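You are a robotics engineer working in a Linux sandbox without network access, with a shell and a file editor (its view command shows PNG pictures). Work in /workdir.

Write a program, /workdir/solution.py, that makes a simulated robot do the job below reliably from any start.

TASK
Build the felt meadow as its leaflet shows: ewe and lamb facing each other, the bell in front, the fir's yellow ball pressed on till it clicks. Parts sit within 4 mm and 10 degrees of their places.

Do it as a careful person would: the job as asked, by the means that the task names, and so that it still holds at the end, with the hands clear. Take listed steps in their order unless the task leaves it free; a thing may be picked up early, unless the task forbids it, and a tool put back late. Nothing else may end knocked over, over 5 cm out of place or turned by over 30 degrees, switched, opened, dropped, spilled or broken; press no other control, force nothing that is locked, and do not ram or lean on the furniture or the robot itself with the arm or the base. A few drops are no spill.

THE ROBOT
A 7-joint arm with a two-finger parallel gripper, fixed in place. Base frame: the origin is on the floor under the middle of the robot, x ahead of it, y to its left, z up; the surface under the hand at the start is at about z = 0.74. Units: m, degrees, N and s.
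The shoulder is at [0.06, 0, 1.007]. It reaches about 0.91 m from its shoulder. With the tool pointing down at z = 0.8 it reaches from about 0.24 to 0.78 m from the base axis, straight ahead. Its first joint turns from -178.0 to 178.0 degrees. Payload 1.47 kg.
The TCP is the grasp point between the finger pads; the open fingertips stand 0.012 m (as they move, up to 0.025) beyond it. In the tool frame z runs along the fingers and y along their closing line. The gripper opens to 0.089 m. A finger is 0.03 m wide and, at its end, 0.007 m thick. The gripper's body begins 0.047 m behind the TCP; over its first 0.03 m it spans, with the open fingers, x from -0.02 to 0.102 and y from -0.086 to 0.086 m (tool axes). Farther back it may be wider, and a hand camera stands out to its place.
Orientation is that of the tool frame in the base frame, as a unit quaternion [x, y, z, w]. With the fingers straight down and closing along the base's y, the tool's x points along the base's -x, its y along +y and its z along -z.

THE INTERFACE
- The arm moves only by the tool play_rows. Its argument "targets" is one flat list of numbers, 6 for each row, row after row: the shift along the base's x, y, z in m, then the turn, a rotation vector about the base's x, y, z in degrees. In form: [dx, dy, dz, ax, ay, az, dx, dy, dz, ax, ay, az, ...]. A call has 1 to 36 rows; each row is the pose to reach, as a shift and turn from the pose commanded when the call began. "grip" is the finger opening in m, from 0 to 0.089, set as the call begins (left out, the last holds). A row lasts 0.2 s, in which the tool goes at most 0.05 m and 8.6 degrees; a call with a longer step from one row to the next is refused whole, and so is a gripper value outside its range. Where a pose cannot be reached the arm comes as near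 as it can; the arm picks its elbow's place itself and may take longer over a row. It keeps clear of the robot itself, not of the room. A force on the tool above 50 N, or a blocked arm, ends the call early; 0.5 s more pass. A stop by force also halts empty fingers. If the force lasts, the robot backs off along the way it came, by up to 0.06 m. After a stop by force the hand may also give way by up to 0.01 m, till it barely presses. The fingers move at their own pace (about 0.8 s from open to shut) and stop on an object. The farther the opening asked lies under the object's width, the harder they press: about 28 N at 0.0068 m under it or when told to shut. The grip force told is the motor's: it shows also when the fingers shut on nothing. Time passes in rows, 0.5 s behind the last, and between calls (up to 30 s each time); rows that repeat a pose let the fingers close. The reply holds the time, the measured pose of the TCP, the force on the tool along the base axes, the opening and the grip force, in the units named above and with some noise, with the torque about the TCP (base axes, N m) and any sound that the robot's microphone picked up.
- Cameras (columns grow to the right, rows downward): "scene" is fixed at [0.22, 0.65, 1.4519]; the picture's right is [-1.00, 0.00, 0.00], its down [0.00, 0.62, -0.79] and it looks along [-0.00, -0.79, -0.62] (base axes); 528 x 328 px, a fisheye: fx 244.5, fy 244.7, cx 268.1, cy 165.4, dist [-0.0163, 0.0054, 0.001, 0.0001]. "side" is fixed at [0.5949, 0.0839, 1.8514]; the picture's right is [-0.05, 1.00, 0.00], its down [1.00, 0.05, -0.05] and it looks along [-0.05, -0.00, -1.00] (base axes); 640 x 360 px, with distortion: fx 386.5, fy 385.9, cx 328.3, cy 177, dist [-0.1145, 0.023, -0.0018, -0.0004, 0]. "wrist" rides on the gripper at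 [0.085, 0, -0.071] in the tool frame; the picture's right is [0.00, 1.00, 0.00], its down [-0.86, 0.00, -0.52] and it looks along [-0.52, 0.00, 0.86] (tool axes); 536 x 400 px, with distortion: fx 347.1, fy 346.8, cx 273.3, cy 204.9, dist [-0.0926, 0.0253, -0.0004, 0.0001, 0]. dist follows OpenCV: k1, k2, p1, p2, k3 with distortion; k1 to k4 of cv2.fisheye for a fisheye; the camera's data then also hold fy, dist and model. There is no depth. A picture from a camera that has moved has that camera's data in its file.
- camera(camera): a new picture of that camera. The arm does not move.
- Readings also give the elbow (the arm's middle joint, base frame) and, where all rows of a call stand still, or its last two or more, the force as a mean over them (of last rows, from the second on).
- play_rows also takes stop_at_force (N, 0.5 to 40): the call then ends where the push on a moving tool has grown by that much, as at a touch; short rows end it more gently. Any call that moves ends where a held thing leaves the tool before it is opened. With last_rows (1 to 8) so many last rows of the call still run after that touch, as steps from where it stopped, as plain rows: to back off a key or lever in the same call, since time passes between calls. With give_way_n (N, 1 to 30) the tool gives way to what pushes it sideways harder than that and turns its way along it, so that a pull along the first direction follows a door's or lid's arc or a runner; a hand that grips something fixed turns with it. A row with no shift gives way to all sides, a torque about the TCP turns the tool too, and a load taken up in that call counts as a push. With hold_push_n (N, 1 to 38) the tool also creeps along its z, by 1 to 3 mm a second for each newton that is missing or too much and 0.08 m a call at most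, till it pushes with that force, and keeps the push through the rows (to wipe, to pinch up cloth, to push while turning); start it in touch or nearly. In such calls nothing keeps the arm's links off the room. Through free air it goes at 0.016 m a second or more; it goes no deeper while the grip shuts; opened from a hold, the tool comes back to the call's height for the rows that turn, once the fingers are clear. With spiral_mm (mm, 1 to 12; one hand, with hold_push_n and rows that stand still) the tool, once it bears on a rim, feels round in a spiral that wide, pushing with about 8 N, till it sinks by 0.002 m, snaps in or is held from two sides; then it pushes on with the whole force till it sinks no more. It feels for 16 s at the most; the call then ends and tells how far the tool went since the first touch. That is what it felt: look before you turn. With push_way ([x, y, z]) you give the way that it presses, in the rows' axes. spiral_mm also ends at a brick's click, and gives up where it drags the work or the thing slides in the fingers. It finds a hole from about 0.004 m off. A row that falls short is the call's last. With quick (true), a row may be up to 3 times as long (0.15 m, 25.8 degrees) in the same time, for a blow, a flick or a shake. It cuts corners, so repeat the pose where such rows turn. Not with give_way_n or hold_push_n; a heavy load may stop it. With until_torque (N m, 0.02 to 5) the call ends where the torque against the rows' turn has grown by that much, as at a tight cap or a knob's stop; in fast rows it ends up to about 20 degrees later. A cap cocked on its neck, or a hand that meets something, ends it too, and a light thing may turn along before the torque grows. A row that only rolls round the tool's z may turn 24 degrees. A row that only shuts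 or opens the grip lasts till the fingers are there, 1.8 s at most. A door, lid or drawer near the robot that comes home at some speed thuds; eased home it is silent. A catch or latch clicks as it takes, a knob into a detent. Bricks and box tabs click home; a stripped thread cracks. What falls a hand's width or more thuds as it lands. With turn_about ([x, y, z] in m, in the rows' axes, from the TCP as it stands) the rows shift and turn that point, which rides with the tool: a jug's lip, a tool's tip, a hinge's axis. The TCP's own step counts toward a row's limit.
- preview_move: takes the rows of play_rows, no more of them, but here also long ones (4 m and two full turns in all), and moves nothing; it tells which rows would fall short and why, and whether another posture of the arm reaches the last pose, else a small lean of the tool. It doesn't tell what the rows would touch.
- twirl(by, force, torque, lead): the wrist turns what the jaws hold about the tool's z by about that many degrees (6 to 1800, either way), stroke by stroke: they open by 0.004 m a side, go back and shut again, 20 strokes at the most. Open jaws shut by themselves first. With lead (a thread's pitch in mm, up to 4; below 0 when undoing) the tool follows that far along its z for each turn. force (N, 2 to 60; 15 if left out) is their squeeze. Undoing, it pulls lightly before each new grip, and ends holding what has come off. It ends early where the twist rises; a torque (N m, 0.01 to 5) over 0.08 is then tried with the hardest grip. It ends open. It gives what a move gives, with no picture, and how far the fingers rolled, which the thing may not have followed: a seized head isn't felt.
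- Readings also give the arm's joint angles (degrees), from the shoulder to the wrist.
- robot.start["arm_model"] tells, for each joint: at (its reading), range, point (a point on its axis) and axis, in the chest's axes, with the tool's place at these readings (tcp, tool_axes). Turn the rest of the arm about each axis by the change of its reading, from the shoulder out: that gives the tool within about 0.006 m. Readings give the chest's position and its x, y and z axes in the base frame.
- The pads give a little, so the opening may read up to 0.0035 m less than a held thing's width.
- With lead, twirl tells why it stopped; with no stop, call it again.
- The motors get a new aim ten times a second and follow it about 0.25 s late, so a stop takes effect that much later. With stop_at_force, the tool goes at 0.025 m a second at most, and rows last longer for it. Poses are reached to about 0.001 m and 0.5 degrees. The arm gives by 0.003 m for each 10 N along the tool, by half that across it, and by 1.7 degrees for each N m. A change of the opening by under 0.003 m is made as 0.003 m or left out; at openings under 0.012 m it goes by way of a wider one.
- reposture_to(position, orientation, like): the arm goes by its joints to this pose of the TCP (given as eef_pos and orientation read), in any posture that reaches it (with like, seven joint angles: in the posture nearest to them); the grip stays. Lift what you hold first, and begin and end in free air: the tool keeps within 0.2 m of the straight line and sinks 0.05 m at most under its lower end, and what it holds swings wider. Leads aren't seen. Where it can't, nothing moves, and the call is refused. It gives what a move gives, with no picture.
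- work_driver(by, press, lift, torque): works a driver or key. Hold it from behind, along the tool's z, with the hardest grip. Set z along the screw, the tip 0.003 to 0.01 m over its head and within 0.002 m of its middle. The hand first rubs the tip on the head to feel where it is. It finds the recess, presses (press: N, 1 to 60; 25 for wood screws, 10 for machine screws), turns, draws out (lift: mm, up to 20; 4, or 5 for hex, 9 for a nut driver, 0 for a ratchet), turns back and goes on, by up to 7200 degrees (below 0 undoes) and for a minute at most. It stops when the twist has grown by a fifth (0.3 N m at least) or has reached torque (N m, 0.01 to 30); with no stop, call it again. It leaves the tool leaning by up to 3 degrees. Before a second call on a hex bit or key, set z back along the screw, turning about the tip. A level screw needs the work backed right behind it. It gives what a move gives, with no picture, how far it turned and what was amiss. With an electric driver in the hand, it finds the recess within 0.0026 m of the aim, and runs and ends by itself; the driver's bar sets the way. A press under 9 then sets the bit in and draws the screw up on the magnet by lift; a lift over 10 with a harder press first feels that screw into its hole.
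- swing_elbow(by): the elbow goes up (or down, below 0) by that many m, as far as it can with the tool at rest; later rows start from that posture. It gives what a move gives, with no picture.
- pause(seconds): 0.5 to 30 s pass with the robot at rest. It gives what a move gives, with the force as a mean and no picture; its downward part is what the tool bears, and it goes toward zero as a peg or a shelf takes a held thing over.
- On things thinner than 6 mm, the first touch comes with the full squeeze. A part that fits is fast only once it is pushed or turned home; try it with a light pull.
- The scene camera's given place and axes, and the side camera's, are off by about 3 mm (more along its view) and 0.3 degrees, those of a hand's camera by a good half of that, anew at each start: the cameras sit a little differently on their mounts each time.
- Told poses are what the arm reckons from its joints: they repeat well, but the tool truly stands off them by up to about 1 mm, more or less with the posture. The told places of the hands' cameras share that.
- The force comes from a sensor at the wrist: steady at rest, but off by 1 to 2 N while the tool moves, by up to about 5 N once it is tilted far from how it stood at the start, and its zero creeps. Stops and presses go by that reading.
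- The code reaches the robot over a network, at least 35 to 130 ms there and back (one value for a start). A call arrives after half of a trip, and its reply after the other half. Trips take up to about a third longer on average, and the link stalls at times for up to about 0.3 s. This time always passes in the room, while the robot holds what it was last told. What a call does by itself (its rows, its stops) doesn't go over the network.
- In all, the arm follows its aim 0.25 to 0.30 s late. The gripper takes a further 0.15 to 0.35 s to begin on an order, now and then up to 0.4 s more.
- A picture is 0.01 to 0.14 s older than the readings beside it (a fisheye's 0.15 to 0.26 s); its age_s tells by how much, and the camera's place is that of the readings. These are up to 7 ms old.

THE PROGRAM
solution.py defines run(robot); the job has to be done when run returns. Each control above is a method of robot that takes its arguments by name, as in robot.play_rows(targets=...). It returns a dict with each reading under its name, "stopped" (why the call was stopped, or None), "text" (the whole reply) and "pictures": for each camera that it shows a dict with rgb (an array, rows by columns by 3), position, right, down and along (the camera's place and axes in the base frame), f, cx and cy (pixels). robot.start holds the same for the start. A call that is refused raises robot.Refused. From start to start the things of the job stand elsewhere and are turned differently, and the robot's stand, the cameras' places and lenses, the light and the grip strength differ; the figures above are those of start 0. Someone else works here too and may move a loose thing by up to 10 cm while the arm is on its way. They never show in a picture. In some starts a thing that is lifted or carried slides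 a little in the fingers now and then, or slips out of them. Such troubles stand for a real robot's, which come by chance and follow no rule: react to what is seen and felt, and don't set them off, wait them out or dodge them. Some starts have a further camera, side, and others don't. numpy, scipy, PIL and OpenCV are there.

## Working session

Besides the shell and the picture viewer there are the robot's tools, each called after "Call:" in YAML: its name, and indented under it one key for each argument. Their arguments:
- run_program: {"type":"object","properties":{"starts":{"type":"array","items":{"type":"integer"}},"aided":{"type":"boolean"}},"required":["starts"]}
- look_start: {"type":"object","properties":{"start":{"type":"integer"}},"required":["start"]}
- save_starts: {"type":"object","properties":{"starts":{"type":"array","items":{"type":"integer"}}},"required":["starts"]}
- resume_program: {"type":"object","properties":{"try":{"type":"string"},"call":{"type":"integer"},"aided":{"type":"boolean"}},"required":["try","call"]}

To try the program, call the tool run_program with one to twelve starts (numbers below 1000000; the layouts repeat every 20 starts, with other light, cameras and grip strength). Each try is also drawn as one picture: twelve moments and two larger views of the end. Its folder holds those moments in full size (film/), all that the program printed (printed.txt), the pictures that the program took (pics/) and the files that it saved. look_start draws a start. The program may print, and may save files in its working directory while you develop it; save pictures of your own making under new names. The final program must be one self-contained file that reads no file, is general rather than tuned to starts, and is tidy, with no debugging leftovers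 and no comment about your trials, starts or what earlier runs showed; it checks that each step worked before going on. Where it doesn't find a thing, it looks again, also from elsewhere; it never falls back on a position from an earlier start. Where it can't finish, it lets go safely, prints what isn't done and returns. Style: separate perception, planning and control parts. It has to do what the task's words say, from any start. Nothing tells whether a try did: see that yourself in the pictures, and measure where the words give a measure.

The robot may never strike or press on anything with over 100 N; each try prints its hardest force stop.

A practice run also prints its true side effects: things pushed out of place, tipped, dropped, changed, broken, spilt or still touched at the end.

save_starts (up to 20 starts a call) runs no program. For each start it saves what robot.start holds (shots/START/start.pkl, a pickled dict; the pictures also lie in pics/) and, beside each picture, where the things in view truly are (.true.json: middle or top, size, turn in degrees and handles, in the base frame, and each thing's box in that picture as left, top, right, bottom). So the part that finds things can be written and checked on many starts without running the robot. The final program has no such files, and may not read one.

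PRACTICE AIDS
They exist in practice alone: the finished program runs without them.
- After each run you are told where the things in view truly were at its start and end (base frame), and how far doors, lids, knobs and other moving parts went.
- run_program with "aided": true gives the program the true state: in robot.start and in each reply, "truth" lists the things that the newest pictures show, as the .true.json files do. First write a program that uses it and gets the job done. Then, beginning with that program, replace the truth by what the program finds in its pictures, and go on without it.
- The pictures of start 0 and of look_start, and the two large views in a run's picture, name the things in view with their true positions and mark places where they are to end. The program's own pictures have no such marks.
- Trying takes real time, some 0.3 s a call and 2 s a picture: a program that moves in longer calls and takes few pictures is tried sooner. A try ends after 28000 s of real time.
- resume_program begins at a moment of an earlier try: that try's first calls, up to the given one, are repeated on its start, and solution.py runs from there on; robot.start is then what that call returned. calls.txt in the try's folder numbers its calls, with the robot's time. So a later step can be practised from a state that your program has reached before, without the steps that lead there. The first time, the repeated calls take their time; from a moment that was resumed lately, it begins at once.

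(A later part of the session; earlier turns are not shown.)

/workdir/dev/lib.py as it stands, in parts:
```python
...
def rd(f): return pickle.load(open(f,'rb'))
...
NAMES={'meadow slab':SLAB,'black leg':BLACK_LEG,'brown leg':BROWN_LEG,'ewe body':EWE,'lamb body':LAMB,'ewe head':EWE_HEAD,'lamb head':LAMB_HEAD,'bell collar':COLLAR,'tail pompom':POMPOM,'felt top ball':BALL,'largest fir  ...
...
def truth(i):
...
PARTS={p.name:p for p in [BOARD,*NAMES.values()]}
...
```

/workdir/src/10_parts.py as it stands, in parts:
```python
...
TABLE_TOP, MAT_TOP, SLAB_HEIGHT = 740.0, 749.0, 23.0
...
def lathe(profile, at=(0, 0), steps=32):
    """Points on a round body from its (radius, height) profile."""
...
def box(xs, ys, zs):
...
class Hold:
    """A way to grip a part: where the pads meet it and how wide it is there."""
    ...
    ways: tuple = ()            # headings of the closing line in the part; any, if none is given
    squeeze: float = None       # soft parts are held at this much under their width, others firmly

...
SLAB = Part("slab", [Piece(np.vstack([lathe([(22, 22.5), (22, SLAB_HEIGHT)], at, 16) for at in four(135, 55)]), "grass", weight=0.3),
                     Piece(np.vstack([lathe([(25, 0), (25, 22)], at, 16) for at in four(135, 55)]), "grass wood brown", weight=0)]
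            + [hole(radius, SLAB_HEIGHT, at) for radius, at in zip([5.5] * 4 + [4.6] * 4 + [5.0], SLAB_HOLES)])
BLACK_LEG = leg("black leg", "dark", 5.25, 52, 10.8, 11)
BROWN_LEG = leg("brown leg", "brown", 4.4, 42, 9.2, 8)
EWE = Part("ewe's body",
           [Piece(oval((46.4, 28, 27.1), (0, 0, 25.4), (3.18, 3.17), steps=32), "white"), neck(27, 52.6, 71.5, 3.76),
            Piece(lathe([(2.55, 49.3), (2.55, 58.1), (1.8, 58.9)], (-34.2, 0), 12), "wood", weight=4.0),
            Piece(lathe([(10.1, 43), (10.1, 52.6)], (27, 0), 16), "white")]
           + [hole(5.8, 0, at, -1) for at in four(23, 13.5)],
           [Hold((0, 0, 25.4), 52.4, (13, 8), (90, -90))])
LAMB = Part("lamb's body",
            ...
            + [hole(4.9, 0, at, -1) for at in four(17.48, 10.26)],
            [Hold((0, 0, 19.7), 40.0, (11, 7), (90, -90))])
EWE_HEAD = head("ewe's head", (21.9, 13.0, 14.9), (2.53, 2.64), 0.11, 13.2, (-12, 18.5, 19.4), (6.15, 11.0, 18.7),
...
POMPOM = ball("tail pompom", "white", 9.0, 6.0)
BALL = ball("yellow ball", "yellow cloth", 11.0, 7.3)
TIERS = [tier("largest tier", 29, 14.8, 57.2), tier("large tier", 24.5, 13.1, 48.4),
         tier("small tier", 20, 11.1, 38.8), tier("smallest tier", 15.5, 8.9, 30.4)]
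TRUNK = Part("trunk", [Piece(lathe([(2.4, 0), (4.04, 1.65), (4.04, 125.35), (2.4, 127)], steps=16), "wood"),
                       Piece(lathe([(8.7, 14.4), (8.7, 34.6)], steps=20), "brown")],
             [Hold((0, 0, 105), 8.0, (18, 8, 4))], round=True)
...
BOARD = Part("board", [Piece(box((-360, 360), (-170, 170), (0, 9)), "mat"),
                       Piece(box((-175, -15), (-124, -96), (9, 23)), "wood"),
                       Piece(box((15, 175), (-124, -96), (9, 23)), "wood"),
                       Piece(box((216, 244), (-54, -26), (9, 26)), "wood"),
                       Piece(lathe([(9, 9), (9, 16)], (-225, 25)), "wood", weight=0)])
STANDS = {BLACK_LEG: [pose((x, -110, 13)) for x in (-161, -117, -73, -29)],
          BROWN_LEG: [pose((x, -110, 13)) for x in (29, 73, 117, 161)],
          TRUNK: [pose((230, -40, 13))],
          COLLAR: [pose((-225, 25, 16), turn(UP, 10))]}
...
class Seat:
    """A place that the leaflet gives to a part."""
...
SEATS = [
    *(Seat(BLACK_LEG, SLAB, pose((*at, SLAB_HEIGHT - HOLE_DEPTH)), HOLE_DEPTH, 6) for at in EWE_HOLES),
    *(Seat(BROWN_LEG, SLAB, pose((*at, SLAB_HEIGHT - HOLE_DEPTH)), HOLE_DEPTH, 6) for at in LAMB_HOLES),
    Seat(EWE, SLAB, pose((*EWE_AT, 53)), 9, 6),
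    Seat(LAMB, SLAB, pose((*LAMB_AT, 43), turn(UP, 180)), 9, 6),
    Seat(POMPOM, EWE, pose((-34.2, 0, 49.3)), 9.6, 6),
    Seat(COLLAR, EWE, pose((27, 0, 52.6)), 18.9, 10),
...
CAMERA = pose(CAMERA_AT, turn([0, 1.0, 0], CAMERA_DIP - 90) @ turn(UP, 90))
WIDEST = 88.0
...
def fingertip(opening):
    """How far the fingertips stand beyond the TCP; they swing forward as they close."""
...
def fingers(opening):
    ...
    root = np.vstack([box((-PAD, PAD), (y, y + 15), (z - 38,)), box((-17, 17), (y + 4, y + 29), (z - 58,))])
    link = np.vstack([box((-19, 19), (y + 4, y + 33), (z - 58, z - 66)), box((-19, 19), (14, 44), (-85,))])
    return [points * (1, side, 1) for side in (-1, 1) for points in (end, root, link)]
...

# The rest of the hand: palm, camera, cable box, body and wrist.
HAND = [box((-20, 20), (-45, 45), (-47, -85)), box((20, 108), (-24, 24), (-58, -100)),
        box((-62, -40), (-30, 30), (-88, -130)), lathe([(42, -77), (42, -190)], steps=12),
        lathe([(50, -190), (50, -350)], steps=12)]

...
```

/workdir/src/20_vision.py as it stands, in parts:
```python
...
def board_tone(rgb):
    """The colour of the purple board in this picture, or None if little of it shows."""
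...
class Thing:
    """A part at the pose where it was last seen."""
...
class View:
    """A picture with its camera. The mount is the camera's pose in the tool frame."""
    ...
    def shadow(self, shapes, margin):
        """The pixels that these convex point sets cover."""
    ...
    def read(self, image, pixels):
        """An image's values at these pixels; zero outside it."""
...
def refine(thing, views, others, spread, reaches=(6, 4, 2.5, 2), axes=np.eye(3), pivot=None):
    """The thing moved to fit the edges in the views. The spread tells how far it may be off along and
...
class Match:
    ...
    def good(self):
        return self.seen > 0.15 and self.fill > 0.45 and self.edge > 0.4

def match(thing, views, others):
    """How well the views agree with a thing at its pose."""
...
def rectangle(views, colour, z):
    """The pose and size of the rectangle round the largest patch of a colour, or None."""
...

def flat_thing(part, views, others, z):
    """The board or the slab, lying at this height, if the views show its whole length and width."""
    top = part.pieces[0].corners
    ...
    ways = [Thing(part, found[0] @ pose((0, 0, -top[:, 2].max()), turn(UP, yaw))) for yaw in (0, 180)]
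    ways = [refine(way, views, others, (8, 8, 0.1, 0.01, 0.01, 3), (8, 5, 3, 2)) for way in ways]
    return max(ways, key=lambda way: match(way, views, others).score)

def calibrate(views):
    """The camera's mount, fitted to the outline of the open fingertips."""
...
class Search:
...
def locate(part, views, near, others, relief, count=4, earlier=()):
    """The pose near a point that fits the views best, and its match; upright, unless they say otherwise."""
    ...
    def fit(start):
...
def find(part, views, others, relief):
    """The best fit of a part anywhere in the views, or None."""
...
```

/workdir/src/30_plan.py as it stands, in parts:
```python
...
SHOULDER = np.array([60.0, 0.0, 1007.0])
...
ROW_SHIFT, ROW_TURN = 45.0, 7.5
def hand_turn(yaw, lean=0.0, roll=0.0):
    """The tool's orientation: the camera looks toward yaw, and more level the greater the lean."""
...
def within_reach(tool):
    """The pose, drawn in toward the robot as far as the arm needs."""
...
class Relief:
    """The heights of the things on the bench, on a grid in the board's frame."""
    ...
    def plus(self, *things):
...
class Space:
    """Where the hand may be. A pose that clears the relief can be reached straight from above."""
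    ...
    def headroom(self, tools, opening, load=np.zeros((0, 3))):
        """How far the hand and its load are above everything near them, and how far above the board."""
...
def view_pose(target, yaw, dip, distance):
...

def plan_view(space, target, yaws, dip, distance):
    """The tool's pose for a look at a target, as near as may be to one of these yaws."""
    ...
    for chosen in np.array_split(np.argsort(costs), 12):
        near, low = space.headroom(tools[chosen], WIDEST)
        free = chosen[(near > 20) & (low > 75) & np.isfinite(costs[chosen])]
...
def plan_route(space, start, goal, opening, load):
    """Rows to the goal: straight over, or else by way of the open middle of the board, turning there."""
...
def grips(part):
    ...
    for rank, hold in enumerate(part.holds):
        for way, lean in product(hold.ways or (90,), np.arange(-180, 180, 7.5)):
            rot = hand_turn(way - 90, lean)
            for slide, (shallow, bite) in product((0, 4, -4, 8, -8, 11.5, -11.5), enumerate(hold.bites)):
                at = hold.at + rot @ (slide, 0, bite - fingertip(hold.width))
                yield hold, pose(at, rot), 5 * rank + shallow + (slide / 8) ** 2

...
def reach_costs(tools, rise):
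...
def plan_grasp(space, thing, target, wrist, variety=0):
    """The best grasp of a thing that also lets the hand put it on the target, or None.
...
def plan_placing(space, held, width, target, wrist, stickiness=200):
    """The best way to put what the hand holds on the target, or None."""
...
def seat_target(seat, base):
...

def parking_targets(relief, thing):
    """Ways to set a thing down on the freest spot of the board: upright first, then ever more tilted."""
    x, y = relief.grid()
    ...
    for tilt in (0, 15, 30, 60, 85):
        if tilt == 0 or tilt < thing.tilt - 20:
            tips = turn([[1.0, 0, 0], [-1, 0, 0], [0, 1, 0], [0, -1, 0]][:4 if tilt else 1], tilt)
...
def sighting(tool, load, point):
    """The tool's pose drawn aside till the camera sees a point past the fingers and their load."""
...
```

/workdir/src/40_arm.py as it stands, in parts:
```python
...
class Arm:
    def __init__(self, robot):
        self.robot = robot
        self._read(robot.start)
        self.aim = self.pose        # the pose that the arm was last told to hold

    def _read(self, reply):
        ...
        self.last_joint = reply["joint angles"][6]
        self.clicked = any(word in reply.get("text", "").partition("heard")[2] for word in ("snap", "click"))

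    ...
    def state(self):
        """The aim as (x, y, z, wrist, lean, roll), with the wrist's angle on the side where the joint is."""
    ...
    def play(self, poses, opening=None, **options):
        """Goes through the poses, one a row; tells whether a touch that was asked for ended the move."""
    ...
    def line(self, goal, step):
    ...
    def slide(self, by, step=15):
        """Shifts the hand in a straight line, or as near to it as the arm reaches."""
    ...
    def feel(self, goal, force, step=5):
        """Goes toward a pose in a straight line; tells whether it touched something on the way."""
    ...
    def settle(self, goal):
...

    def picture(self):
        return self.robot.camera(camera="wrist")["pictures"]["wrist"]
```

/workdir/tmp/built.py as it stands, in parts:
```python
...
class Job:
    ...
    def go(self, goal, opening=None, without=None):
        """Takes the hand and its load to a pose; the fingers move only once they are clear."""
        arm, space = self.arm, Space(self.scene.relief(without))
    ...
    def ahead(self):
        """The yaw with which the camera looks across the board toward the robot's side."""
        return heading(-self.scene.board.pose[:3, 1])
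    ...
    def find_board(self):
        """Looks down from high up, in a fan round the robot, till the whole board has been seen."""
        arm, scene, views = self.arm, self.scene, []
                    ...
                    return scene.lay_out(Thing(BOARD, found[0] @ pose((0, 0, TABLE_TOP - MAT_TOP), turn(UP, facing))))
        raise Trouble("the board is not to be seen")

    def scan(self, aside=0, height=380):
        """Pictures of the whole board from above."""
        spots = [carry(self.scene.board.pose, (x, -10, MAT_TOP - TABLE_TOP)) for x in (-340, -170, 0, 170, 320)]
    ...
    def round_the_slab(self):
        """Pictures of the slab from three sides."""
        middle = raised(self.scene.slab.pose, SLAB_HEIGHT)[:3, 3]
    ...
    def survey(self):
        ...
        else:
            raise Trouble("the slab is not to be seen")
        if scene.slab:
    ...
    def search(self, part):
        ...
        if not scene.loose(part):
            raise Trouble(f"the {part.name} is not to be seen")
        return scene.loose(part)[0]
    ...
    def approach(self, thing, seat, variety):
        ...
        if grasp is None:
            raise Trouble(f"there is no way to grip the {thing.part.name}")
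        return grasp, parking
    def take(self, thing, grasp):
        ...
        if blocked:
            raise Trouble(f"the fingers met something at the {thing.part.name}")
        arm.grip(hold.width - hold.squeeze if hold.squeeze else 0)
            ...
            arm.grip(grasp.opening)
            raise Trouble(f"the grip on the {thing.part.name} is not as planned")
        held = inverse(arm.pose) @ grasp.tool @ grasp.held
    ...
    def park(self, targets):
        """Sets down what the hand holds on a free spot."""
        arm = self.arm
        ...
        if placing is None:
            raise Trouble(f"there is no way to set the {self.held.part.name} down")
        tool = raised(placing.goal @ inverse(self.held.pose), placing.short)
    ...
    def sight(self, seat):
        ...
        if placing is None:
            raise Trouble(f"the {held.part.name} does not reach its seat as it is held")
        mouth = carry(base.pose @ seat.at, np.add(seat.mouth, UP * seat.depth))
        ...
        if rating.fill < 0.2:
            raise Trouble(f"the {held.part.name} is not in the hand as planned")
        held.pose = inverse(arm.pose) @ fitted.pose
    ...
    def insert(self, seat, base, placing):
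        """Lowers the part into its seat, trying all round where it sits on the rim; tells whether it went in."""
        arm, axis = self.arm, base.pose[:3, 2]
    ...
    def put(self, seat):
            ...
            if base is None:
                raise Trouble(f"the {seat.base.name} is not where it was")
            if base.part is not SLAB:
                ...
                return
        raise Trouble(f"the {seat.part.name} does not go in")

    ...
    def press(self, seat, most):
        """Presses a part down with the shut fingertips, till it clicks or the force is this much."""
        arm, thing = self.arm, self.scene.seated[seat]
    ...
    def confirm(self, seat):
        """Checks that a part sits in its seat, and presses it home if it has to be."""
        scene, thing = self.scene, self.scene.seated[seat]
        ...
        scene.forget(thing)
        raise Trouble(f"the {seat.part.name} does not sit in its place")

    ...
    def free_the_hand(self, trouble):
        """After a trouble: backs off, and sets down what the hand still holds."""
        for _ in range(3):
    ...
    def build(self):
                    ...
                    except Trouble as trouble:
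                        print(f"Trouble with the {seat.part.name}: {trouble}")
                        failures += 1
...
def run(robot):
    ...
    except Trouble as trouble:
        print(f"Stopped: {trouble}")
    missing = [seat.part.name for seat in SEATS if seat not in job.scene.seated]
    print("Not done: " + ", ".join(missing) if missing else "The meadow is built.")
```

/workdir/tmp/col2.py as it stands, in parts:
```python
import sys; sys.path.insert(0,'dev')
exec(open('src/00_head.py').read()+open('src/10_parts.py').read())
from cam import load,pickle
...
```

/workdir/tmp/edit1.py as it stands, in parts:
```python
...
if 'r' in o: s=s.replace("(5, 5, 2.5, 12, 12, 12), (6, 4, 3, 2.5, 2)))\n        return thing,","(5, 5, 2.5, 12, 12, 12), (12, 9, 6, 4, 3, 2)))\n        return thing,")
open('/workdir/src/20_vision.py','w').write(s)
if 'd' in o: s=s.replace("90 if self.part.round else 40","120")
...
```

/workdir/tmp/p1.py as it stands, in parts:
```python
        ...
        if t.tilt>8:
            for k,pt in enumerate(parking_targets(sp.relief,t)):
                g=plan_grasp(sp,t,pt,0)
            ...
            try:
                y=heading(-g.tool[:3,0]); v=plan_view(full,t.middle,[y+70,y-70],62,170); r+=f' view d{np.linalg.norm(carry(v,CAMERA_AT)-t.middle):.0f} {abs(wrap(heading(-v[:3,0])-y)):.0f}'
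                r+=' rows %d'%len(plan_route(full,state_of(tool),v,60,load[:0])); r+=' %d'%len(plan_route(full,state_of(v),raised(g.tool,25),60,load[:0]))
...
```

```bash
cd /workdir && cp -r src tmp/src_before_021 && python - <<'E'
import re
def sub(f,a,b):
    s=open(f).read(); assert s.count(a)==1,(f,a,s.count(a)); open(f,'w').write(s.replace(a,b))
P='src/10_parts.py'
sub(P,"Seat(POMPOM, EWE, pose((-34.2, 0, 49.3)), 9.6, 6),","Seat(POMPOM, EWE, pose((-34.2, 0, 50.2)), 8.7, 5.5),")
sub(P,"link = np.vstack([box((-19, 19), (y + 4, y + 33), (z - 58, z - 66)), box((-19, 19), (14, 44), (-85,))])",
      "link = np.vstack([box((-19, 19), (y + 4, y + 41.5), (z - 58, z - 70)), box((-19, 19), (14, 66), (-85,))])")
sub(P,"""# The rest of the hand: palm, camera, cable box, body and wrist.
HAND = [box((-20, 20), (-45, 45), (-47, -85)), box((20, 108), (-24, 24), (-58, -100)),
        box((-62, -40), (-30, 30), (-88, -130)), lathe([(42, -77), (42, -190)], steps=12),
        lathe([(50, -190), (50, -350)], steps=12)]""",
"""# The rest of the hand: palm, knuckles, camera, cable box, body and wrist.
HAND = [box((-20, 20), (-45, 45), (-47, -85)), box((-25, 25), (-66, 66), (-75, -130)),
        box((20, 108), (-24, 24), (-58, -100)), box((-62, -40), (-30, 30), (-88, -130)),
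        lathe([(42, -77), (42, -190)], steps=12), lathe([(50, -190), (50, -350)], steps=12)]""")
V='src/20_vision.py'
sub(V,"return self.seen > 0.15 and self.fill > 0.45 and self.edge > 0.4","return self.seen > 0.15 and self.fill > 0.3 and self.edge > 0.4 and self.score > 0.25")
L='src/30_plan.py'
sub(L,'''def parking_targets(relief, thing):
    """Ways to set a thing down on the freest spot of the board: upright first, then ever more tilted."""''',
'''def parking_targets(relief, thing, steepest):
    """Ways to set a thing down on the freest spot of the board: upright first, then ever more tilted."""''')
sub(L,"if tilt == 0 or tilt < thing.tilt - 20:","if tilt == 0 or tilt < steepest:")
sub(L,'''def plan_view(space, target, yaws, dip, distance):''','''def plan_view(space, target, yaws, dip, distance, load):''')
sub(L,"near, low = space.headroom(tools[chosen], WIDEST)","near, low = space.headroom(tools[chosen], WIDEST, load)")
A='src/40_arm.py'
sub(A,'''        self.robot = robot
        self._read(robot.start)
''','''        self.robot = robot
        self.clicked = False        # whether a click has been heard since the last part was taken
        self._read(robot.start)
''')
sub(A,"self.clicked = any(word","self.clicked |= any(word")
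sub(A,'''    def picture(self):''','''    def holds(self, width):
        """Whether the fingers press on something about this wide."""
        return -6 < self.opening - width < 3 and self.squeeze > 1.2

    def picture(self):''')
E
cat > src/25_scene.py <<'E'
class Scene:
    """What is known of the bench: the board, the slab and the small parts, loose or in their seats."""

    def __init__(self):
        self.tone, self.mount = None, CAMERA
        self.board = self.slab = self.ground = None
        self.things, self.seated = [], {}
        self.last_seen = {}         # for each part that has gone missing, the place where it was

    def lay_out(self, board, slab=None):
        self.board, self.slab = board, slab
        self.ground = Relief(board).plus(*self.others(*self.things))

    def others(self, *but):
        return [thing for thing in [self.board, self.slab] + self.things if thing and thing not in but]

    def relief(self, without=None):
        return self.ground.plus(*(thing for thing in self.things if thing is not without))

    def loose(self, part):
        """The loose parts of a kind; those that lie about come before those on stands."""
        return sorted((thing for thing in self.things if thing.part is part and thing not in self.seated.values()),
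                      key=self.on_stand)

    def lacks(self, part):
        return sum(thing.part is part for thing in self.things) < sum(seat.part is part for seat in SEATS)

    def base(self, seat):
        return next((thing for other, thing in self.seated.items() if other.part is seat.base), self.slab)

    def stack(self, base):
        """A thing and all that is seated on it."""
        riders = [thing for seat, thing in self.seated.items() if seat.base is base.part]
        return [base] + [thing for rider in riders for thing in self.stack(rider)]

    def move(self, base, to):
        by = to @ inverse(base.pose)
        for thing in self.stack(base):
            thing.pose = by @ thing.pose

    def forget(self, base):
        for thing in self.stack(base):
            self.things.remove(thing)
            self.last_seen[thing.part] = thing.middle
        self.seated = {seat: thing for seat, thing in self.seated.items() if thing in self.things}

    def on_stand(self, thing):
        return thing.tilt < 8 and any(gap(thing.pose, self.board.pose @ at) < 4 for at in STANDS.get(thing.part, []))

    def floats(self, thing):
        """Whether a thing seems to stand upright in the air."""
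        return thing.tilt < 8 and not self.on_stand(thing) and thing.pose[2, 3] > self.ground.height(thing.pose[:3, 3]) + 1.7

    def fit_on_stand(self, thing, views):
        """The fit of a part that stands in a hole or on a pin, where it can only lean or turn a little."""
        spread = (0.6, 0.6, 0.3, 1.2, 1.2, 0.01) if thing.part.round else (2, 2, 0.3, 0.5, 0.5, 15)
        fitted = refine(thing, views, self.others(thing), spread, (5, 3, 2, 2), pivot=np.zeros(3))
        return fitted, match(fitted, views, self.others(thing))

    def spot(self, part, views):
        """Looks in the views for a missing part: on its stands, on the bench and on top of other things."""
        for at in STANDS.get(part, []):
            start = Thing(part, self.board.pose @ at)
            if self.lacks(part) and all(gap(start.pose, thing.pose) > 6 for thing in self.things):
                thing, rating = self.fit_on_stand(start, views)
                if rating.good:
                    self.things.append(thing)
        if self.lacks(part):
            found = find(part, views, self.others(), self.ground) or find(part, views, self.others(), self.relief())
            if found:
                self.things.append(found[0])

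    def take_stock(self, views):
        """Notes every part that these views show; those on stands and large ones first, as they hide others."""
        for part in sorted({seat.part for seat in SEATS}, key=lambda part: (part not in STANDS, -part.areas.sum())):
            self.spot(part, views)

    def update(self, thing, views):
        """Fits a loose thing anew to close views; tells whether the fit is beyond doubt."""
        others = self.others(thing)
        if self.on_stand(thing):
            fitted, rating = self.fit_on_stand(thing, views)
        else:
            fitted, rating = locate(thing.part, views, thing.middle, others, self.ground, earlier=[thing])
        if not (rating.good and match(fitted, views[-1:], others).good):
            self.forget(thing)
            self.spot(thing.part, views[-1:])
            raise Trouble(f"the {thing.part.name} is not where it was")
        thing.pose = fitted.pose
        return rating.score > 0.6 and not self.floats(thing)

    def fit_base(self, seat, view, held):
        """Fits anew what a part is about to go on; tells whether it is still about where it was."""
        base = self.base(seat)
        others = self.others(base) + [held]
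        pivot, spread = seat.at[:3, 3], (1.5, 1.5, 0.4, 0.7, 0.7, 2)
        if base.part is SLAB:
            spread = (1.0, 1.0, 0.01, 0.01, 0.01, 0.2)
        elif base.part is TRUNK:
            pivot, spread = np.zeros(3), (0.4, 0.4, 0.3, 2, 2, 0.01)
        fitted = refine(base, [view], others, spread, (8, 5, 3, 2, 2), pivot=pivot)
        there = match(fitted, [view], others).edge > 0.45
        if there:
            self.move(base, fitted.pose)
        return there

    @staticmethod
    def fit_held(held, hold, view):
        """The fit of what the hand holds, which may have slid down or swung between the pads."""
        spread = (0.6, 0.3, 2.5, 0.5, 1.5, 0.01 if held.part.round else 1.5)
        fits = [refine(Thing(held.part, raised(held.pose, -slide)), [view], [], spread, (6, 4, 3, 2),
                       view.tool[:3, :3], np.array(hold.at)) for slide in (0, 4, 8)]
        return max(fits, key=lambda fit: match(fit, [view], []).edge - 0.025 * gap(fit.pose, held.pose))

    def fit_seated(self, seat, views):
        """How much too high a part stands in its seat; None if the views do not show it there."""
        goal, known = self.base(seat).pose @ seat.at, self.seated.get(seat)
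        others = self.others(*(self.stack(known)[:1] if known else []))
        spread = (0.8, 0.8, 2.5, 1.5, 1.5, 0.01 if seat.part.round else 3)
        fits = [refine(Thing(seat.part, raised(goal, lift)), views, others, spread, pivot=np.array(seat.mouth))
                for lift in (0, 4, 8)]
        thing, rating = max(((fit, match(fit, views, others)) for fit in fits),
                            key=lambda pair: pair[1].score - 0.01 * gap(pair[0].pose, goal))
        shift = thing.middle - carry(goal, seat.part.middle)
        angle = angle_between(thing.pose[:3, 2], goal[:3, 2]) if seat.part.round else np.linalg.norm(swing(goal, thing.pose))
        shown = rating.fill > 0.9 and rating.edge > 0.25 if seat.part is POMPOM else rating.good
        if not shown or np.hypot(*shift[:2]) > 3.3 or angle > 8 or shift[2] < -5:
            return None
        if known is None:
            self.things.append(thing)
        self.seated.setdefault(seat, thing).pose = thing.pose
        return shift[2]


E
sed -i 's/others = self.others(\*(self.stack(known)\[:1\] if known else \[\]))/others = self.others(known)/' src/25_scene.py
cat > src/50_job.py <<'E'
# ---------------------------------------------------------------------------------------------
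# The job: survey the bench, then put each part in its seat in the leaflet's order.
# ---------------------------------------------------------------------------------------------

TRIES = 10                      # for each seat
HOPS = [(0, 0, 0)] + [(radius * np.cos(angle), radius * np.sin(angle), 0) for radius, count in ((1.1, 5), (2.2, 9))
                      for angle in np.linspace(0, 2 * np.pi, count, endpoint=False)]


class Job:
    def __init__(self, robot):
        self.arm, self.scene = Arm(robot), Scene()
        self.held = self.hold = None        # the part in the hand, posed in the tool frame, and how it is held
        self.done = set()                   # the seats that have been checked

    # Moving and looking

    @property
    def load(self):
        """The corners of what the hand holds, in the tool frame."""
        return carry(self.held.pose, self.held.part.corners) if self.held else np.zeros((0, 3))

    @property
    def ahead(self):
        """The yaw with which the camera looks across the board toward the robot's side."""
        return heading(-self.scene.board.pose[:3, 1])

    def go(self, goal, opening=None):
        """Takes the hand and its load to a pose; the fingers move only once they are clear."""
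        arm, space = self.arm, Space(self.scene.relief())
        if opening is not None and abs(opening - arm.opening) > 3:
            lack = 8 - min(space.headroom(arm.aim[None], size)[0][0] for size in (arm.opening, opening))
            if lack > 0:
                arm.slide(UP * min(lack, 160), 30)
        arm.travel(plan_route(space, arm.state, goal, max(arm.opening, opening or 0), self.load), opening)

    def look(self):
        return View(self.arm.picture(), self.arm.pose, self.arm.opening, self.scene.tone, self.scene.mount)

    def look_at(self, target, yaws, dip, distance):
        tool = plan_view(Space(self.scene.relief()), target, np.array(yaws), dip, distance, self.load)
        self.go(tool, None if self.held else WIDEST)
        view = self.look()
        if self.held:
            view.clear &= ~view.shadow([carry(view.tool, self.load)], 5)
        return view

    def look_again(self, target, views):
        """Adds a close view of a point from a side that none of these views has."""
        taken = np.array([heading(-view.tool[:3, 0]) for view in views] or [heading(-self.arm.aim[:3, 0])])
        yaws = np.r_[taken + 65, taken - 65]
        fresh = [yaw for yaw in yaws if abs(wrap(yaw - taken)).min() > 45]
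        views.append(self.look_at(target, fresh or yaws, 58, 175))

    # The survey

    def find_board(self):
        """Looks down from high up, in a fan round the robot, till the whole board has been seen."""
        arm, scene, views = self.arm, self.scene, []
        arm.slide(UP * max(1100 - arm.aim[2, 3], 1), ROW_SHIFT)
        for bearing in (20, 50, -10, 80, -40, 110, -70):
            target = SHOULDER * (1, 1, 0) + turn(UP, bearing) @ (490, 0, MAT_TOP)
            arm.travel(arm.line(view_pose(target, bearing + 180, 92, 570), ROW_SHIFT), WIDEST)
            picture = arm.picture()
            scene.tone = board_tone(picture["rgb"]) if scene.tone is None else scene.tone
            if scene.tone is not None:
                views.append(View(picture, arm.pose, arm.opening, scene.tone, scene.mount))
                found = rectangle(views, "mat", MAT_TOP)
                if found and abs(np.array(found[1]) - np.ptp(BOARD.corners, axis=0)[:2]).max() < 20:
                    facing = 180 * (carry(inverse(found[0]), SHOULDER)[1] > 0)
                    return scene.lay_out(Thing(BOARD, found[0] @ pose((0, 0, TABLE_TOP - MAT_TOP), turn(UP, facing))))
        raise Trouble("the board is not to be seen")

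    def scan(self, aside, height):
        """Pictures of the whole board from above."""
        spots = [carry(self.scene.board.pose, (x, -10, MAT_TOP - TABLE_TOP)) for x in (-340, -170, 0, 170, 320)]
        if gap(pose(spots[-1]), self.arm.pose) < gap(pose(spots[0]), self.arm.pose):
            spots.reverse()
        return [self.look_at(spot, [self.ahead + aside], 90, height) for spot in spots]

    def round_the_slab(self, dip, distance):
        """Pictures of the slab from three sides."""
        middle = raised(self.scene.slab.pose, SLAB_HEIGHT)[:3, 3]
        return [self.look_at(middle, [self.ahead + aside], dip + more, distance) for aside, more in ((-75, 0), (0, 12), (75, 0))]

    def survey(self):
        """Measures the camera's mount, the board and the slab; gives the pictures."""
        scene = self.scene
        for aside in (0, 40, -40):
            views = self.scan(aside, 380)
            if scene.slab is None:
                scene.mount = calibrate(views)
            board, slab = flat_thing(BOARD, views, [], TABLE_TOP), flat_thing(SLAB, views, [], MAT_TOP, scene.slab)
            if board and slab:
                break
        else:
            raise Trouble("the slab is not to be seen")
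        if scene.slab:
            scene.move(scene.slab, slab.pose)
        scene.lay_out(board, slab)
        close = self.round_the_slab(70, 300)
        scene.move(slab, refine(slab, close, scene.things, (2, 2, 0.01, 0.01, 0.01, 1), (4, 3, 2)).pose)
        return views + close

    def search(self, seat):
        """The loose part for a seat, or None if it turns out to sit there.
        A missing part is looked for where it last was, and then everywhere."""
        scene, part = self.scene, seat.part
        if scene.lacks(part) and part in scene.last_seen:
            spot = np.r_[scene.last_seen.pop(part)[:2], MAT_TOP]
            near_seat = np.linalg.norm((spot - (scene.base(seat).pose @ seat.at)[:3, 3])[:2]) < 30
            if near_seat and self.inspect(seat) is not None:
                return None
            scene.spot(part, [self.look_at(spot, [heading(SHOULDER - spot) + aside], 78, 290) for aside in (-50, 50)])
        for aside, height in ((0, 330), (60, 300), (-60, 300)):
            if not scene.loose(part) or scene.lacks(part) and not aside:
                scene.spot(part, self.scan(aside, height))
        if scene.loose(part):
            return scene.loose(part)[0]
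        if self.inspect(seat) is None:
            raise Trouble(f"the {part.name} is not to be seen")
        return None

    # Taking a part

    def choose(self, thing, seat, variety):
        """A grasp and a parking target: none if the part can go straight to its seat,
        else a free spot where a part that lies tipped or hemmed in is set down first."""
        space = Space(self.scene.relief(thing))
        direct = [seat_target(seat, self.scene.base(seat))]
        parking = list(parking_targets(space.relief, thing, thing.tilt - 20))
        slender = thing.part in (BLACK_LEG, BROWN_LEG, TRUNK)
        targets = direct + parking if slender or thing.tilt < 8 else parking[:1] + direct * (thing.tilt < 35) + parking[1:]
        for target in targets:
            grasp = plan_grasp(space, thing, target, self.arm.state[3], variety)
            if grasp:
                return grasp, None if target in direct else target
        return None, None

    def hover(self, thing, grasp, above):
        """Brings the open fingers over a thing."""
        top = carry(thing.pose, thing.part.corners)[:, 2].max()
        self.go(within_reach(raised(grasp.tool, above + max(top - grasp.tool[2, 3], 0))), grasp.opening)

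    def approach(self, thing, seat, variety):
        """Measures a thing from the side and from right above, and from more sides while there is doubt."""
        scene, views = self.scene, []
        grasp, parking = self.choose(thing, seat, variety)
        if not (grasp and scene.on_stand(thing)):
            yaw = heading(-grasp.tool[:3, 0] if grasp else SHOULDER - thing.middle)
            views.append(self.look_at(thing.middle, [yaw + 70, yaw - 70], 62, 170))
            scene.update(thing, views)
            grasp, parking = self.choose(thing, seat, variety)
        for look in range(3):
            if grasp and look == 0:
                self.hover(thing, grasp, 45)
                views.append(self.look())
            else:
                self.look_again(thing.middle, views)
            sure = scene.update(thing, views)
            grasp, parking = self.choose(thing, seat, variety)
            if sure and grasp:
                break
        if grasp is None:
            raise Trouble(f"there is no way to grip the {thing.part.name}")
        return grasp, parking

    def take(self, thing, grasp):
        arm, hold = self.arm, grasp.hold
        self.hover(thing, grasp, 30)
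        if arm.feel(raised(grasp.tool, 25), 4) or arm.feel(raised(grasp.tool, 3), 4):
            raise Trouble(f"the fingers met something at the {thing.part.name}")
        arm.settle(raised(grasp.tool, 3))
        if arm.feel(grasp.tool, 3, 1.5):
            arm.slide(UP * 0.7)
        arm.grip(hold.width - hold.squeeze if hold.squeeze else 0)
        if not arm.holds(hold.width):
            arm.grip(grasp.opening)
            raise Trouble(f"the grip on the {thing.part.name} is not as planned")
        held = inverse(arm.pose) @ grasp.tool @ grasp.held
        held[1, 3] -= carry(held, hold.at)[1]
        self.scene.forget(thing)
        self.held, self.hold, arm.clicked = Thing(thing.part, held), hold, False
        arm.slide(UP * 18, 6)

    # Putting it down

    def placing(self, target, stickiness):
        space = Space(self.scene.relief())
        return plan_placing(space, self.held.pose, self.hold.width, target, self.arm.state[3], stickiness)

    def release(self, opening):
        thing = Thing(self.held.part, self.arm.pose @ self.held.pose)
        self.arm.grip(opening)
        self.held = None
        self.scene.things.append(thing)
        return thing

    def park(self, targets):
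        """Sets down what the hand holds on a free spot."""
        arm = self.arm
        placing = next(filter(None, (self.placing(target, 200) for target in targets)), None)
        if placing is None:
            raise Trouble(f"there is no way to set the {self.held.part.name} down")
        tool = raised(placing.goal @ inverse(self.held.pose), placing.short)
        self.go(raised(tool, 20))
        arm.feel(raised(tool, 0 if placing.short else -3), 3, 2.5)
        self.release(placing.opening)
        arm.slide(UP * 20)

    def sight(self, seat):
        """Hovers over a seat and measures both it and the part in the hand; tells whether the seat is there."""
        arm, scene, held = self.arm, self.scene, self.held
        base = scene.base(seat)
        placing = self.placing(seat_target(seat, base), 200)
        if placing is None:
            raise Trouble(f"the {held.part.name} does not reach its seat as it is held")
        mouth = carry(base.pose @ seat.at, np.add(seat.mouth, UP * seat.depth))
        hover = raised(placing.goal @ inverse(held.pose), seat.depth + 35)
        self.go(within_reach(sighting(hover, self.load, mouth)))
        if not arm.holds(self.hold.width):
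            raise Trouble(f"the {held.part.name} is not in the hand as planned")
        view = self.look()
        fitted = scene.fit_held(Thing(held.part, arm.pose @ held.pose), self.hold, view)
        held.pose = inverse(arm.pose) @ fitted.pose
        return scene.fit_base(seat, view, fitted)

    def insert(self, seat, placing):
        """Lowers the part into its seat, trying all round where it sits on the rim; tells whether it went in."""
        arm, axis = self.arm, self.scene.base(seat).pose[:3, 2]
        entry = shifted(placing.goal @ inverse(self.held.pose), axis * seat.depth)
        travel = seat.depth - placing.short
        if arm.feel(within_reach(shifted(entry, axis * 15)), 5):
            raise Trouble(f"something is in the way of the {seat.part.name}")
        idle, sunk = arm.force, 0.0
        if not arm.feel(shifted(entry, axis * 4), 4):
            arm.settle(shifted(entry, axis * 4))
        for hop in HOPS:
            start = shifted(entry, hop)
            if any(hop):
                lifted = shifted(arm.aim, axis * max(2.5 + sunk, 2.5))
                arm.play(arm.line(lifted, 4) + [lifted] + 2 * [shifted(start, axis * max(2.5, 2.5 - sunk))])
            touched = False
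            for force in (3, 6):
                touched = arm.feel(shifted(start, -axis * (travel + (0 if placing.short else 6))), force, 2)
                sunk, push = (entry[:3, 3] - arm.pose[:3, 3]) @ axis, (arm.force - idle) @ axis
                if sunk > travel - 1.5:
                    break
            if sunk > seat.enough:
                if touched or push > 2 or placing.short:
                    return True
                break
        arm.slide(axis * (15 + max(sunk, 0)))
        return False

    def put(self, seat):
        for _ in range(3):
            if not self.sight(seat):
                self.survey()
                if not self.sight(seat):
                    raise Trouble(f"the {seat.base.name} is not where it was")
            placing = self.placing(seat_target(seat, self.scene.base(seat)), 10)
            if placing and self.insert(seat, placing):
                self.scene.seated[seat] = self.release(placing.opening)
                return self.arm.slide(UP * 20)
        raise Trouble(f"the {seat.part.name} does not go in")

    # Checking and pressing home

    def inspect(self, seat):
        """How much too high a part stands in its seat, seen from up to three sides; None if it is not there."""
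        views, middle = [], carry(self.scene.base(seat).pose @ seat.at, seat.part.middle)
        for _ in range(3):
            self.look_again(middle, views)
            high = self.scene.fit_seated(seat, views)
            if high is not None and high < 2.8:
                break
        return high

    def press(self, seat, most):
        """Presses a part down with the shut fingertips, till it clicks or the force is this much."""
        arm, thing = self.arm, self.scene.seated[seat]
        axis = self.scene.base(seat).pose[:3, 2]
        top = carry(thing.pose, np.add(seat.mouth, UP * thing.part.height))
        rots = np.array([hand_turn(heading(SHOULDER - top) + aside, lean) for aside, lean in product((0, -40, 40), range(0, -21, -4))])
        tools = pose(top - rots[..., 2] * fingertip(0), rots)
        tool = tools[reach_costs(tools, 10).argmin()]
        self.go(within_reach(raised(tool, 25)), 0)
        arm.feel(raised(tool, 4), 4)
        arm.settle(raised(tool, 4))
        idle, clicked = arm.force, arm.clicked
        arm.feel(shifted(tool, -axis * 14), 3, 1.5)
        for _ in range(30):
            off = tool[:3, 3] - arm.pose[:3, 3]
            if arm.clicked > clicked or (arm.force - idle) @ axis > most or off @ axis > 16:
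                break
            arm.play(2 * [shifted(arm.aim, 0.7 * (off - axis * (off @ axis)) - 1.6 * axis)])
        arm.play([shifted(arm.aim, axis * rise) for rise in (8, 16, 24)])
        arm.aim = arm.pose

    def confirm(self, seat):
        """Checks that a part sits in its seat, and presses it home if it has to be."""
        for presses in range(4):
            high = self.inspect(seat)
            if high is None or seat.part in TIERS and high > 6:
                break
            silent = seat.part is BALL and not self.arm.clicked and presses < 2
            if not silent and (high < 2.8 or seat.part in TIERS or presses > 1 and high < 3.8):
                return self.done.add(seat)
            self.press(seat, 42 if seat.part is BALL else 8)
        self.scene.forget(self.scene.seated[seat])
        raise Trouble(f"the {seat.part.name} does not sit in its place")

    def review(self):
        """Looks the whole meadow over; seats that seem amiss have to be checked again."""
        views = self.round_the_slab(58, 330)
        for seat in SEATS:
            if seat.part not in (BLACK_LEG, BROWN_LEG, TRUNK):
                high = self.scene.fit_seated(seat, views)
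                if high is None or high > 3.5:
                    self.done.discard(seat)

    # The whole

    def step(self, seat, variety):
        """Takes a part to its seat and checks it there, or only sets it down so that it can be gripped anew."""
        thing = None if seat in self.scene.seated else self.search(seat)
        if thing:
            grasp, parking = self.approach(thing, seat, variety)
            self.take(thing, grasp)
            if parking:
                return self.park([parking])
            self.put(seat)
        self.confirm(seat)

    def free_the_hand(self, trouble):
        """After a trouble: backs off, and sets down what the hand still holds."""
        arm = self.arm
        for last_resort in (False, False, True):
            if self.held and (isinstance(trouble, Dropped) or arm.opening < 3):
                self.scene.last_seen[self.held.part], self.held = arm.pose[:3, 3], None
            try:
                if self.held and last_resort:
                    arm.feel(raised(arm.aim, TABLE_TOP - arm.aim[2, 3]), 3)
                    self.release(min(self.hold.width + 10, WIDEST))
                arm.slide(UP * 25)
                if self.held:
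                    self.park(parking_targets(self.scene.relief(), Thing(self.held.part, arm.pose @ self.held.pose), 90))
                return
            except Trouble as another:
                trouble = another

    def fill(self, seat):
        """Works on a seat till its part sits there."""
        failures = 0
        for _ in range(TRIES):
            try:
                self.step(seat, failures)
            except Trouble as trouble:
                print(f"Trouble with the {seat.part.name}: {trouble}")
                failures += 1
                self.free_the_hand(trouble)
            if seat not in self.missing():
                return
        raise Trouble(f"the {seat.part.name} could not be put in its place")

    def missing(self):
        return [seat for seat in SEATS if seat not in self.done or seat not in self.scene.seated]

    def build(self):
        self.find_board()
        self.scene.take_stock(self.survey())
        for review in (True, False):
            while self.missing():
                self.done &= set(self.scene.seated)
                self.fill(self.missing()[0])
            if review:
                self.review()
        self.arm.slide(UP * 60, 30)


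def run(robot):
    job = Job(robot)
    try:
        job.build()
    except Trouble as trouble:
        print(f"Stopped: {trouble}")
    missing = [seat.part.name for seat in job.missing()]
    print("Not done: " + ", ".join(missing) if missing else "The meadow is built.")
E
python - <<'E'
def sub(f,a,b):
    s=open(f).read(); assert s.count(a)==1,(f,a,s.count(a)); open(f,'w').write(s.replace(a,b))
V='/workdir/src/20_vision.py'
sub(V,'''def flat_thing(part, views, others, z):
    """The board or the slab, lying at this height, if the views show its whole length and width."""''','''def flat_thing(part, views, z, earlier=None):
    """The board or the slab, lying at this height, if the views show its whole length and width.
    If it was seen earlier, it has not been turned end for end since."""''')
sub(V,'''    ways = [refine(way, views, others, (8, 8, 0.1, 0.01, 0.01, 3), (8, 5, 3, 2)) for way in ways]
    return max(ways, key=lambda way: match(way, views, others).score)''','''    ways = [refine(way, views, [], (8, 8, 0.01, 0.01, 0.01, 3), (8, 5, 3, 2)) for way in ways
            if earlier is None or way.pose[:3, 0] @ earlier.pose[:3, 0] >= 0]
    return max(ways, key=lambda way: match(way, views, []).score)''')
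sub('/workdir/src/50_job.py',"board, slab = flat_thing(BOARD, views, [], TABLE_TOP), flat_thing(SLAB, views, [], MAT_TOP, scene.slab)","board, slab = flat_thing(BOARD, views, TABLE_TOP), flat_thing(SLAB, views, MAT_TOP, scene.slab)")
E
sed -i 's/parking_targets(sp.relief,t))/parking_targets(sp.relief,t,t.tilt-20))/; s/\[y+70,y-70\],62,170)/[y+70,y-70],62,170,load[:0])/' tmp/p1.py
python tmp/p1.py 0 11 13 2>&1 | cut -c1-150
```

```text
--- 0
brown leg   h0 sl4 bite8 gap8/8 short0 [-13   1   1] [-29   0   0] 383 view d170 74 rows 11 10 7 0.2s
brown leg   h0 sl4 bite8 gap8/8 short0 [-36   1   0] [-33   0   0] 446 view d170 74 rows 12 10 7 0.2s
ewe's body  h0 sl-0 bite13 gap8/8 short0 [-104    0    0] [74  0  0] 482 view d204 74 rows 9 12 27 0.2s
lamb's body NO PARK 66.3126573714212
lamb's body NO GRASP 
tail pompom h0 sl-0 bite4 gap8/8 short0 [69  0  0] [77  0  0] 310 view d204 70 rows 14 10 4 0.1s
collar      h0 sl-4 bite3 gap8/8 short0 [79 -9  0] [71 -8  0] 378 view d204 70 rows 11 10 5 0.1s
ewe's head  h0 sl-12 bite9 gap8/8 short0 [43  0  0] [-111    0    0] 381 view d170 70 rows 18 10 16 0.2s
lamb's head h0 sl12 bite9 gap8/8 short0 [-6  0  0] [-118    0    0] 297 view d204 70 rows 7 10 11 0.4s parked(tilt 23 k0 hold0 [ 65. -19.  14.] -> [-6
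trunk       h0 sl-0 bite18 gap8/8 short0 [-50   0   0] [-49   0   0] 548 view d170 74 rows 22 10 7 0.1s
largest tie h0 sl-0 bite2 gap8/8 short23 [-37  -7   0] [-34  -8   0] 620 view d204 74 rows 14 10 6 0.2s
large tier  h0 sl0 bite2 gap8/8 short1 [-28  -7   0] [-34  -8   0] 618 view d204 62 rows 10 9 5 0.1s
small tier  h0 sl8 bite2 gap8/8 short0 [-26 -30   0] [-19 -30   0] 640 view d204 50 rows 10 7 7 0.1s
smallest ti h0 sl-0 bite4 gap8/8 short0 [-19   0   0] [-19   0   0] 586 view d204 74 rows 12 12 5 0.1s
yellow ball h0 sl-0 bite6 gap8/8 short0 [-14   0   0] [-19   0   0] 603 view d204 74 rows 14 10 6 0.1s
--- 11
brown leg   h0 sl4 bite8 gap8/8 short0 [-3  1  0] [-10   0   0] 437 view d170 70 rows 11 10 6 0.2s
brown leg   h0 sl4 bite8 gap8/8 short0 [-13   1   0] [-13   0   0] 471 view d170 74 rows 12 10 7 0.1s
ewe's body  h0 sl0 bite13 gap8/8 short0 [-84  -7   0] [-90  -8   0] 643 view d204 74 rows 8 13 5 0.1s
lamb's body h0 sl-0 bite11 gap8/8 short0 [ 4  2 -2] [-102    0    0] 521 view d170 70 rows 12 10 18 0.1s
tail pompom h0 sl-0 bite4 gap8/8 short1 [-62   0   0] [-57   0   0] 575 view d204 74 rows 12 10 5 0.1s
collar      h0 sl-0 bite4 gap8/8 short0 [-87   3   0] [-92   0   0] 551 view d204 74 rows 5 10 5 0.1s
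ewe's head  h0 sl-12 bite9 gap8/8 short0 [-69   0   0] [-94   0   0] 497 view d170 74 rows 10 10 9 0.1s
lamb's head h0 sl-12 bite9 gap8/8 short0 [-97   0   0] [82  0  0] 492 view d204 74 rows 7 10 28 0.2s
trunk       h0 sl-0 bite18 gap8/8 short0 [44 -8  0] [43 -7  0] 543 view d170 70 rows 12 10 7 0.1s
largest tie h0 sl4 bite2 gap8/8 short22 [ 33 -15   0] [ 28 -15   0] 610 view d204 70 rows 9 10 6 0.1s
large tier  h0 sl4 bite2 gap8/8 short0 [  0 -15   0] [ -2 -15   0] 634 view d204 46 rows 9 7 5 0.1s
small tier  h0 sl12 bite4 gap8/8 short0 [-11 -37   0] [-17 -38   0] 637 view d204 50 rows 8 7 7 0.1s
smallest ti h0 sl-0 bite2 gap8/8 short0 [-19  -7   0] [-17  -8   0] 463 view d204 74 rows 12 10 5 0.1s
yellow ball h0 sl8 bite6 gap8/8 short0 [-23  -8   0] [-17  -8   0] 561 view d204 74 rows 12 10 7 0.1s
--- 13
brown leg   h0 sl4 bite8 gap8/8 short0 [-8  0  0] [-9  0  0] 452 view d170 74 rows 9 10 7 0.2s
brown leg   h0 sl4 bite8 gap8/8 short0 [-17   1   0] [-12   0   0] 495 view d170 74 rows 12 10 8 0.2s
ewe's body NO PARK 8.572033352504896
ewe's body NO GRASP 
lamb's body h0 sl-0 bite11 gap8/8 short0 [-1  0  0] [79  0  0] 513 view d170 70 rows 7 10 8 0.1s
tail pompom h0 sl-0 bite4 gap8/8 short1 [63  0  0] [64  0  0] 395 view d204 70 rows 16 10 6 0.1s
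collar      h0 sl4 bite4 gap8/8 short0 [88 -9  0] [89 -8  0] 541 view d204 70 rows 8 10 5 0.1s
ewe's head  h1 sl8 bite8 gap8/8 short0 [-68  -5  -7] [-2 -8  0] 537 view d204 74 rows 15 12 15 0.2s
lamb's head h0 sl12 bite9 gap8/8 short0 [36  0  0] [-97   0   0] 434 view d204 70 rows 8 10 14 0.1s
trunk       h0 sl-0 bite18 gap8/8 short0 [-35  -7   0] [-16  -8   0] 564 view d170 74 rows 22 10 7 0.1s
largest tie h0 sl4 bite2 gap8/8 short22 [ -6 -15   0] [ -1 -15   0] 627 view d204 50 rows 11 7 6 0.1s
large tier  h0 sl8 bite2 gap8/8 short0 [ -8 -30   0] [ -1 -30   0] 616 view d204 50 rows 7 7 5 0.1s
small tier  h0 sl4 bite4 gap8/8 short0 [  0 -35  -1] [ -1 -38   0] 642 view d204 38 rows 8 6 7 0.1s
smallest ti h0 sl-4 bite2 gap8/8 short0 [-4 -8  0] [ 0 -8  0] 587 view d204 70 rows 10 10 5 0.1s
yellow ball h0 sl-4 bite3 gap8/8 short0 [ 4 -8  0] [ 0 -8  0] 587 view d204 70 rows 6 10 7 0.1s
```

```bash
cd /workdir && cat > tmp/p2.py <<'E'
exec(open('dev/lib.py').read())
sv=rd('tmp/survey.pkl'); print(sorted(sv))
for i,part in ((0,LAMB),(13,EWE)):
    things=[Thing(PARTS[n],p) for n,p in sv[i]]; board,slab=things[:2]; things=things[2:]
    t=[t for t in things if t.part is part][0]; tr=truth(i)[part]
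    print(i,carry(inverse(board.pose),t.middle),t.middle,t.tilt,heading(t.pose[:3,0]),'true',tr.true, 'board yaw',heading(board.pose[:3,0]))
    print([(o.part.name,carry(inverse(board.pose),o.middle).round()) for o in things if np.linalg.norm(o.middle-t.middle)<130 and o is not t])
    ground=Relief(board).plus(board,slab); sp=Space(ground.plus(*[o for o in things if o is not t])); be=Space(sp.relief.plus(t))
    holds,local,own=zip(*grips(part)); picks=t.pose@np.array(local)
    st=reach_costs(picks,25); c=clearances(sp,be,picks,holds[0].width)[0]
    print('reachable',np.isfinite(st).sum(),'clear',np.isfinite(c).sum(),'both',(np.isfinite(st)&np.isfinite(c)).sum())
    for k in np.flatnonzero(np.isfinite(st))[::14][:12]: print(np.round(hand_angles(picks[k])),round(stretch(picks[k])),be.room(picks[k][None],holds[0].width+7)[0])
E
python tmp/p2.py
```

```text
[0, 2, 3, 4, 6, 8, 11, 12, 13, 16, 19]
0 [ 370.11 -125.39   29.26] [ 709.42 -210.56  769.59] 66.3126573714212 -85.01418509558987 true {'name': 'lamb body', 'centre': [0.712, -0.208, 0.773], 'size': [0.075, 0.04, 0.052], 'yaw': -79.0, 'tilt': 13, 'foot_top_z': [0.738, 0.807]} board yaw -44.99949302121807
[('yellow ball', array([304., -27.,  16.]))]
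reachable 0 clear 0 both 0
13 [-289.68  118.51   35.53] [448.84 607.   775.94] 8.572033352504896 151.3867184412379 true {'name': 'ewe body', 'centre': [0.451, 0.607, 0.785], 'size': [0.09, 0.053, 0.072], 'yaw': -27.0, 'tilt': 0, 'foot_top_z': [0.749, 0.821]} board yaw -44.95264830718928
[('collar', array([-224.,   26.,   20.]))]
reachable 0 clear 275 both 0
```

```bash
cd /workdir && cat > tmp/p3.py <<'E'
exec(open('dev/lib.py').read())
import json
for d in sorted(glob.glob('shots/*'),key=lambda d:int(d.split('/')[1])):
    i=int(d.split('/')[1])
    if i>=40: continue
    T={}
    for f in glob.glob(d+'/**/*.true.json',recursive=True):
        j=json.load(open(f)); 
        for t in (j if isinstance(j,list) else j['things']): T[t['name']]=t
    out=[]
    for n in ('ewe body','lamb body','ewe head','lamb head','bell collar'):
        if n not in T: out.append(n[:6]+' ?'); continue
        t=T[n]; p=NAMES[n]; R=turn(UP,t['yaw']); c=(p.corners.min(0)+p.corners.max(0))/2; at=np.array(t['centre'])*1000-R@c; at[2]=749; P=pose(at,R)
        holds,local,own=zip(*grips(p)); picks=P@np.array(local); st=reach_costs(picks,25)+np.array(own); k=st.argmin()
        if not st[k]<3: out.append(f"{n[:6]} r{np.linalg.norm((at-SHOULDER)[:2]):.0f} cost{st[k]:.1f} s{stretch(picks[k]):.0f} min{stretch(picks)[abs(hand_angles(picks)[1])<50].min():.0f}")
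    print(i,out)
E
python tmp/p3.py | grep -v "\[\]"
```

```text
2 ['ewe he r751 cost4.2 s642 min527']
11 ['ewe bo r722 cost3.7 s641 min641']
13 ['ewe bo r722 cost3.9 s643 min642']
15 ['ewe he r728 cost3.4 s640 min496']
22 ['ewe he r751 cost4.2 s642 min527']
31 ['ewe bo r723 cost3.7 s642 min641']
33 ['ewe bo r722 cost3.9 s643 min642']
35 ['ewe he r728 cost3.4 s640 min496']
```

```bash
cd /workdir && python - <<'E'
def sub(f,a,b):
    s=open(f).read(); assert s.count(a)==1,(f,a,s.count(a)); open(f,'w').write(s.replace(a,b))
P='src/10_parts.py'
sub(P,"""    squeeze: float = None       # soft""","""    rolls: tuple = (0,)         # how far the closing line may slope
    squeeze: float = None       # soft""")
sub(P,"[Hold((0, 0, 25.4), 52.4, (13, 8), (90, -90))]","[Hold((0, 0, 25.4), 52.4, (13, 8), (90, -90), (0, 6, -6))]")
sub(P,"[Hold((0, 0, 19.7), 40.0, (11, 7), (90, -90))]","[Hold((0, 0, 19.7), 40.0, (11, 7), (90, -90), (0, 6, -6))]")
L='src/30_plan.py'
sub(L,"""        for way, lean in product(hold.ways or (90,), np.arange(-180, 180, 7.5)):
            rot = hand_turn(way - 90, lean)""","""        for way, roll, lean in product(hold.ways or (90,), hold.rolls, np.arange(-180, 180, 7.5)):
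            rot = hand_turn(way - 90, 0, roll) @ turn([0, 1.0, 0], lean)""")
sub(L,"5 * rank + shallow + (slide / 8) ** 2","5 * rank + shallow + (slide / 8) ** 2 + abs(roll) / 2")
E
python - <<'E'
exec(open('/workdir/dev/lib.py').read())
print(abs(hand_turn(30,20)-hand_turn(30,0,0)@turn([0,1.,0],20)).max(), abs(hand_turn(30,20)-hand_turn(30,0,0)@turn([0,1.,0],-20)).max())
E
```

```text
0.6840402866513373 1.1102230246251565e-16
```

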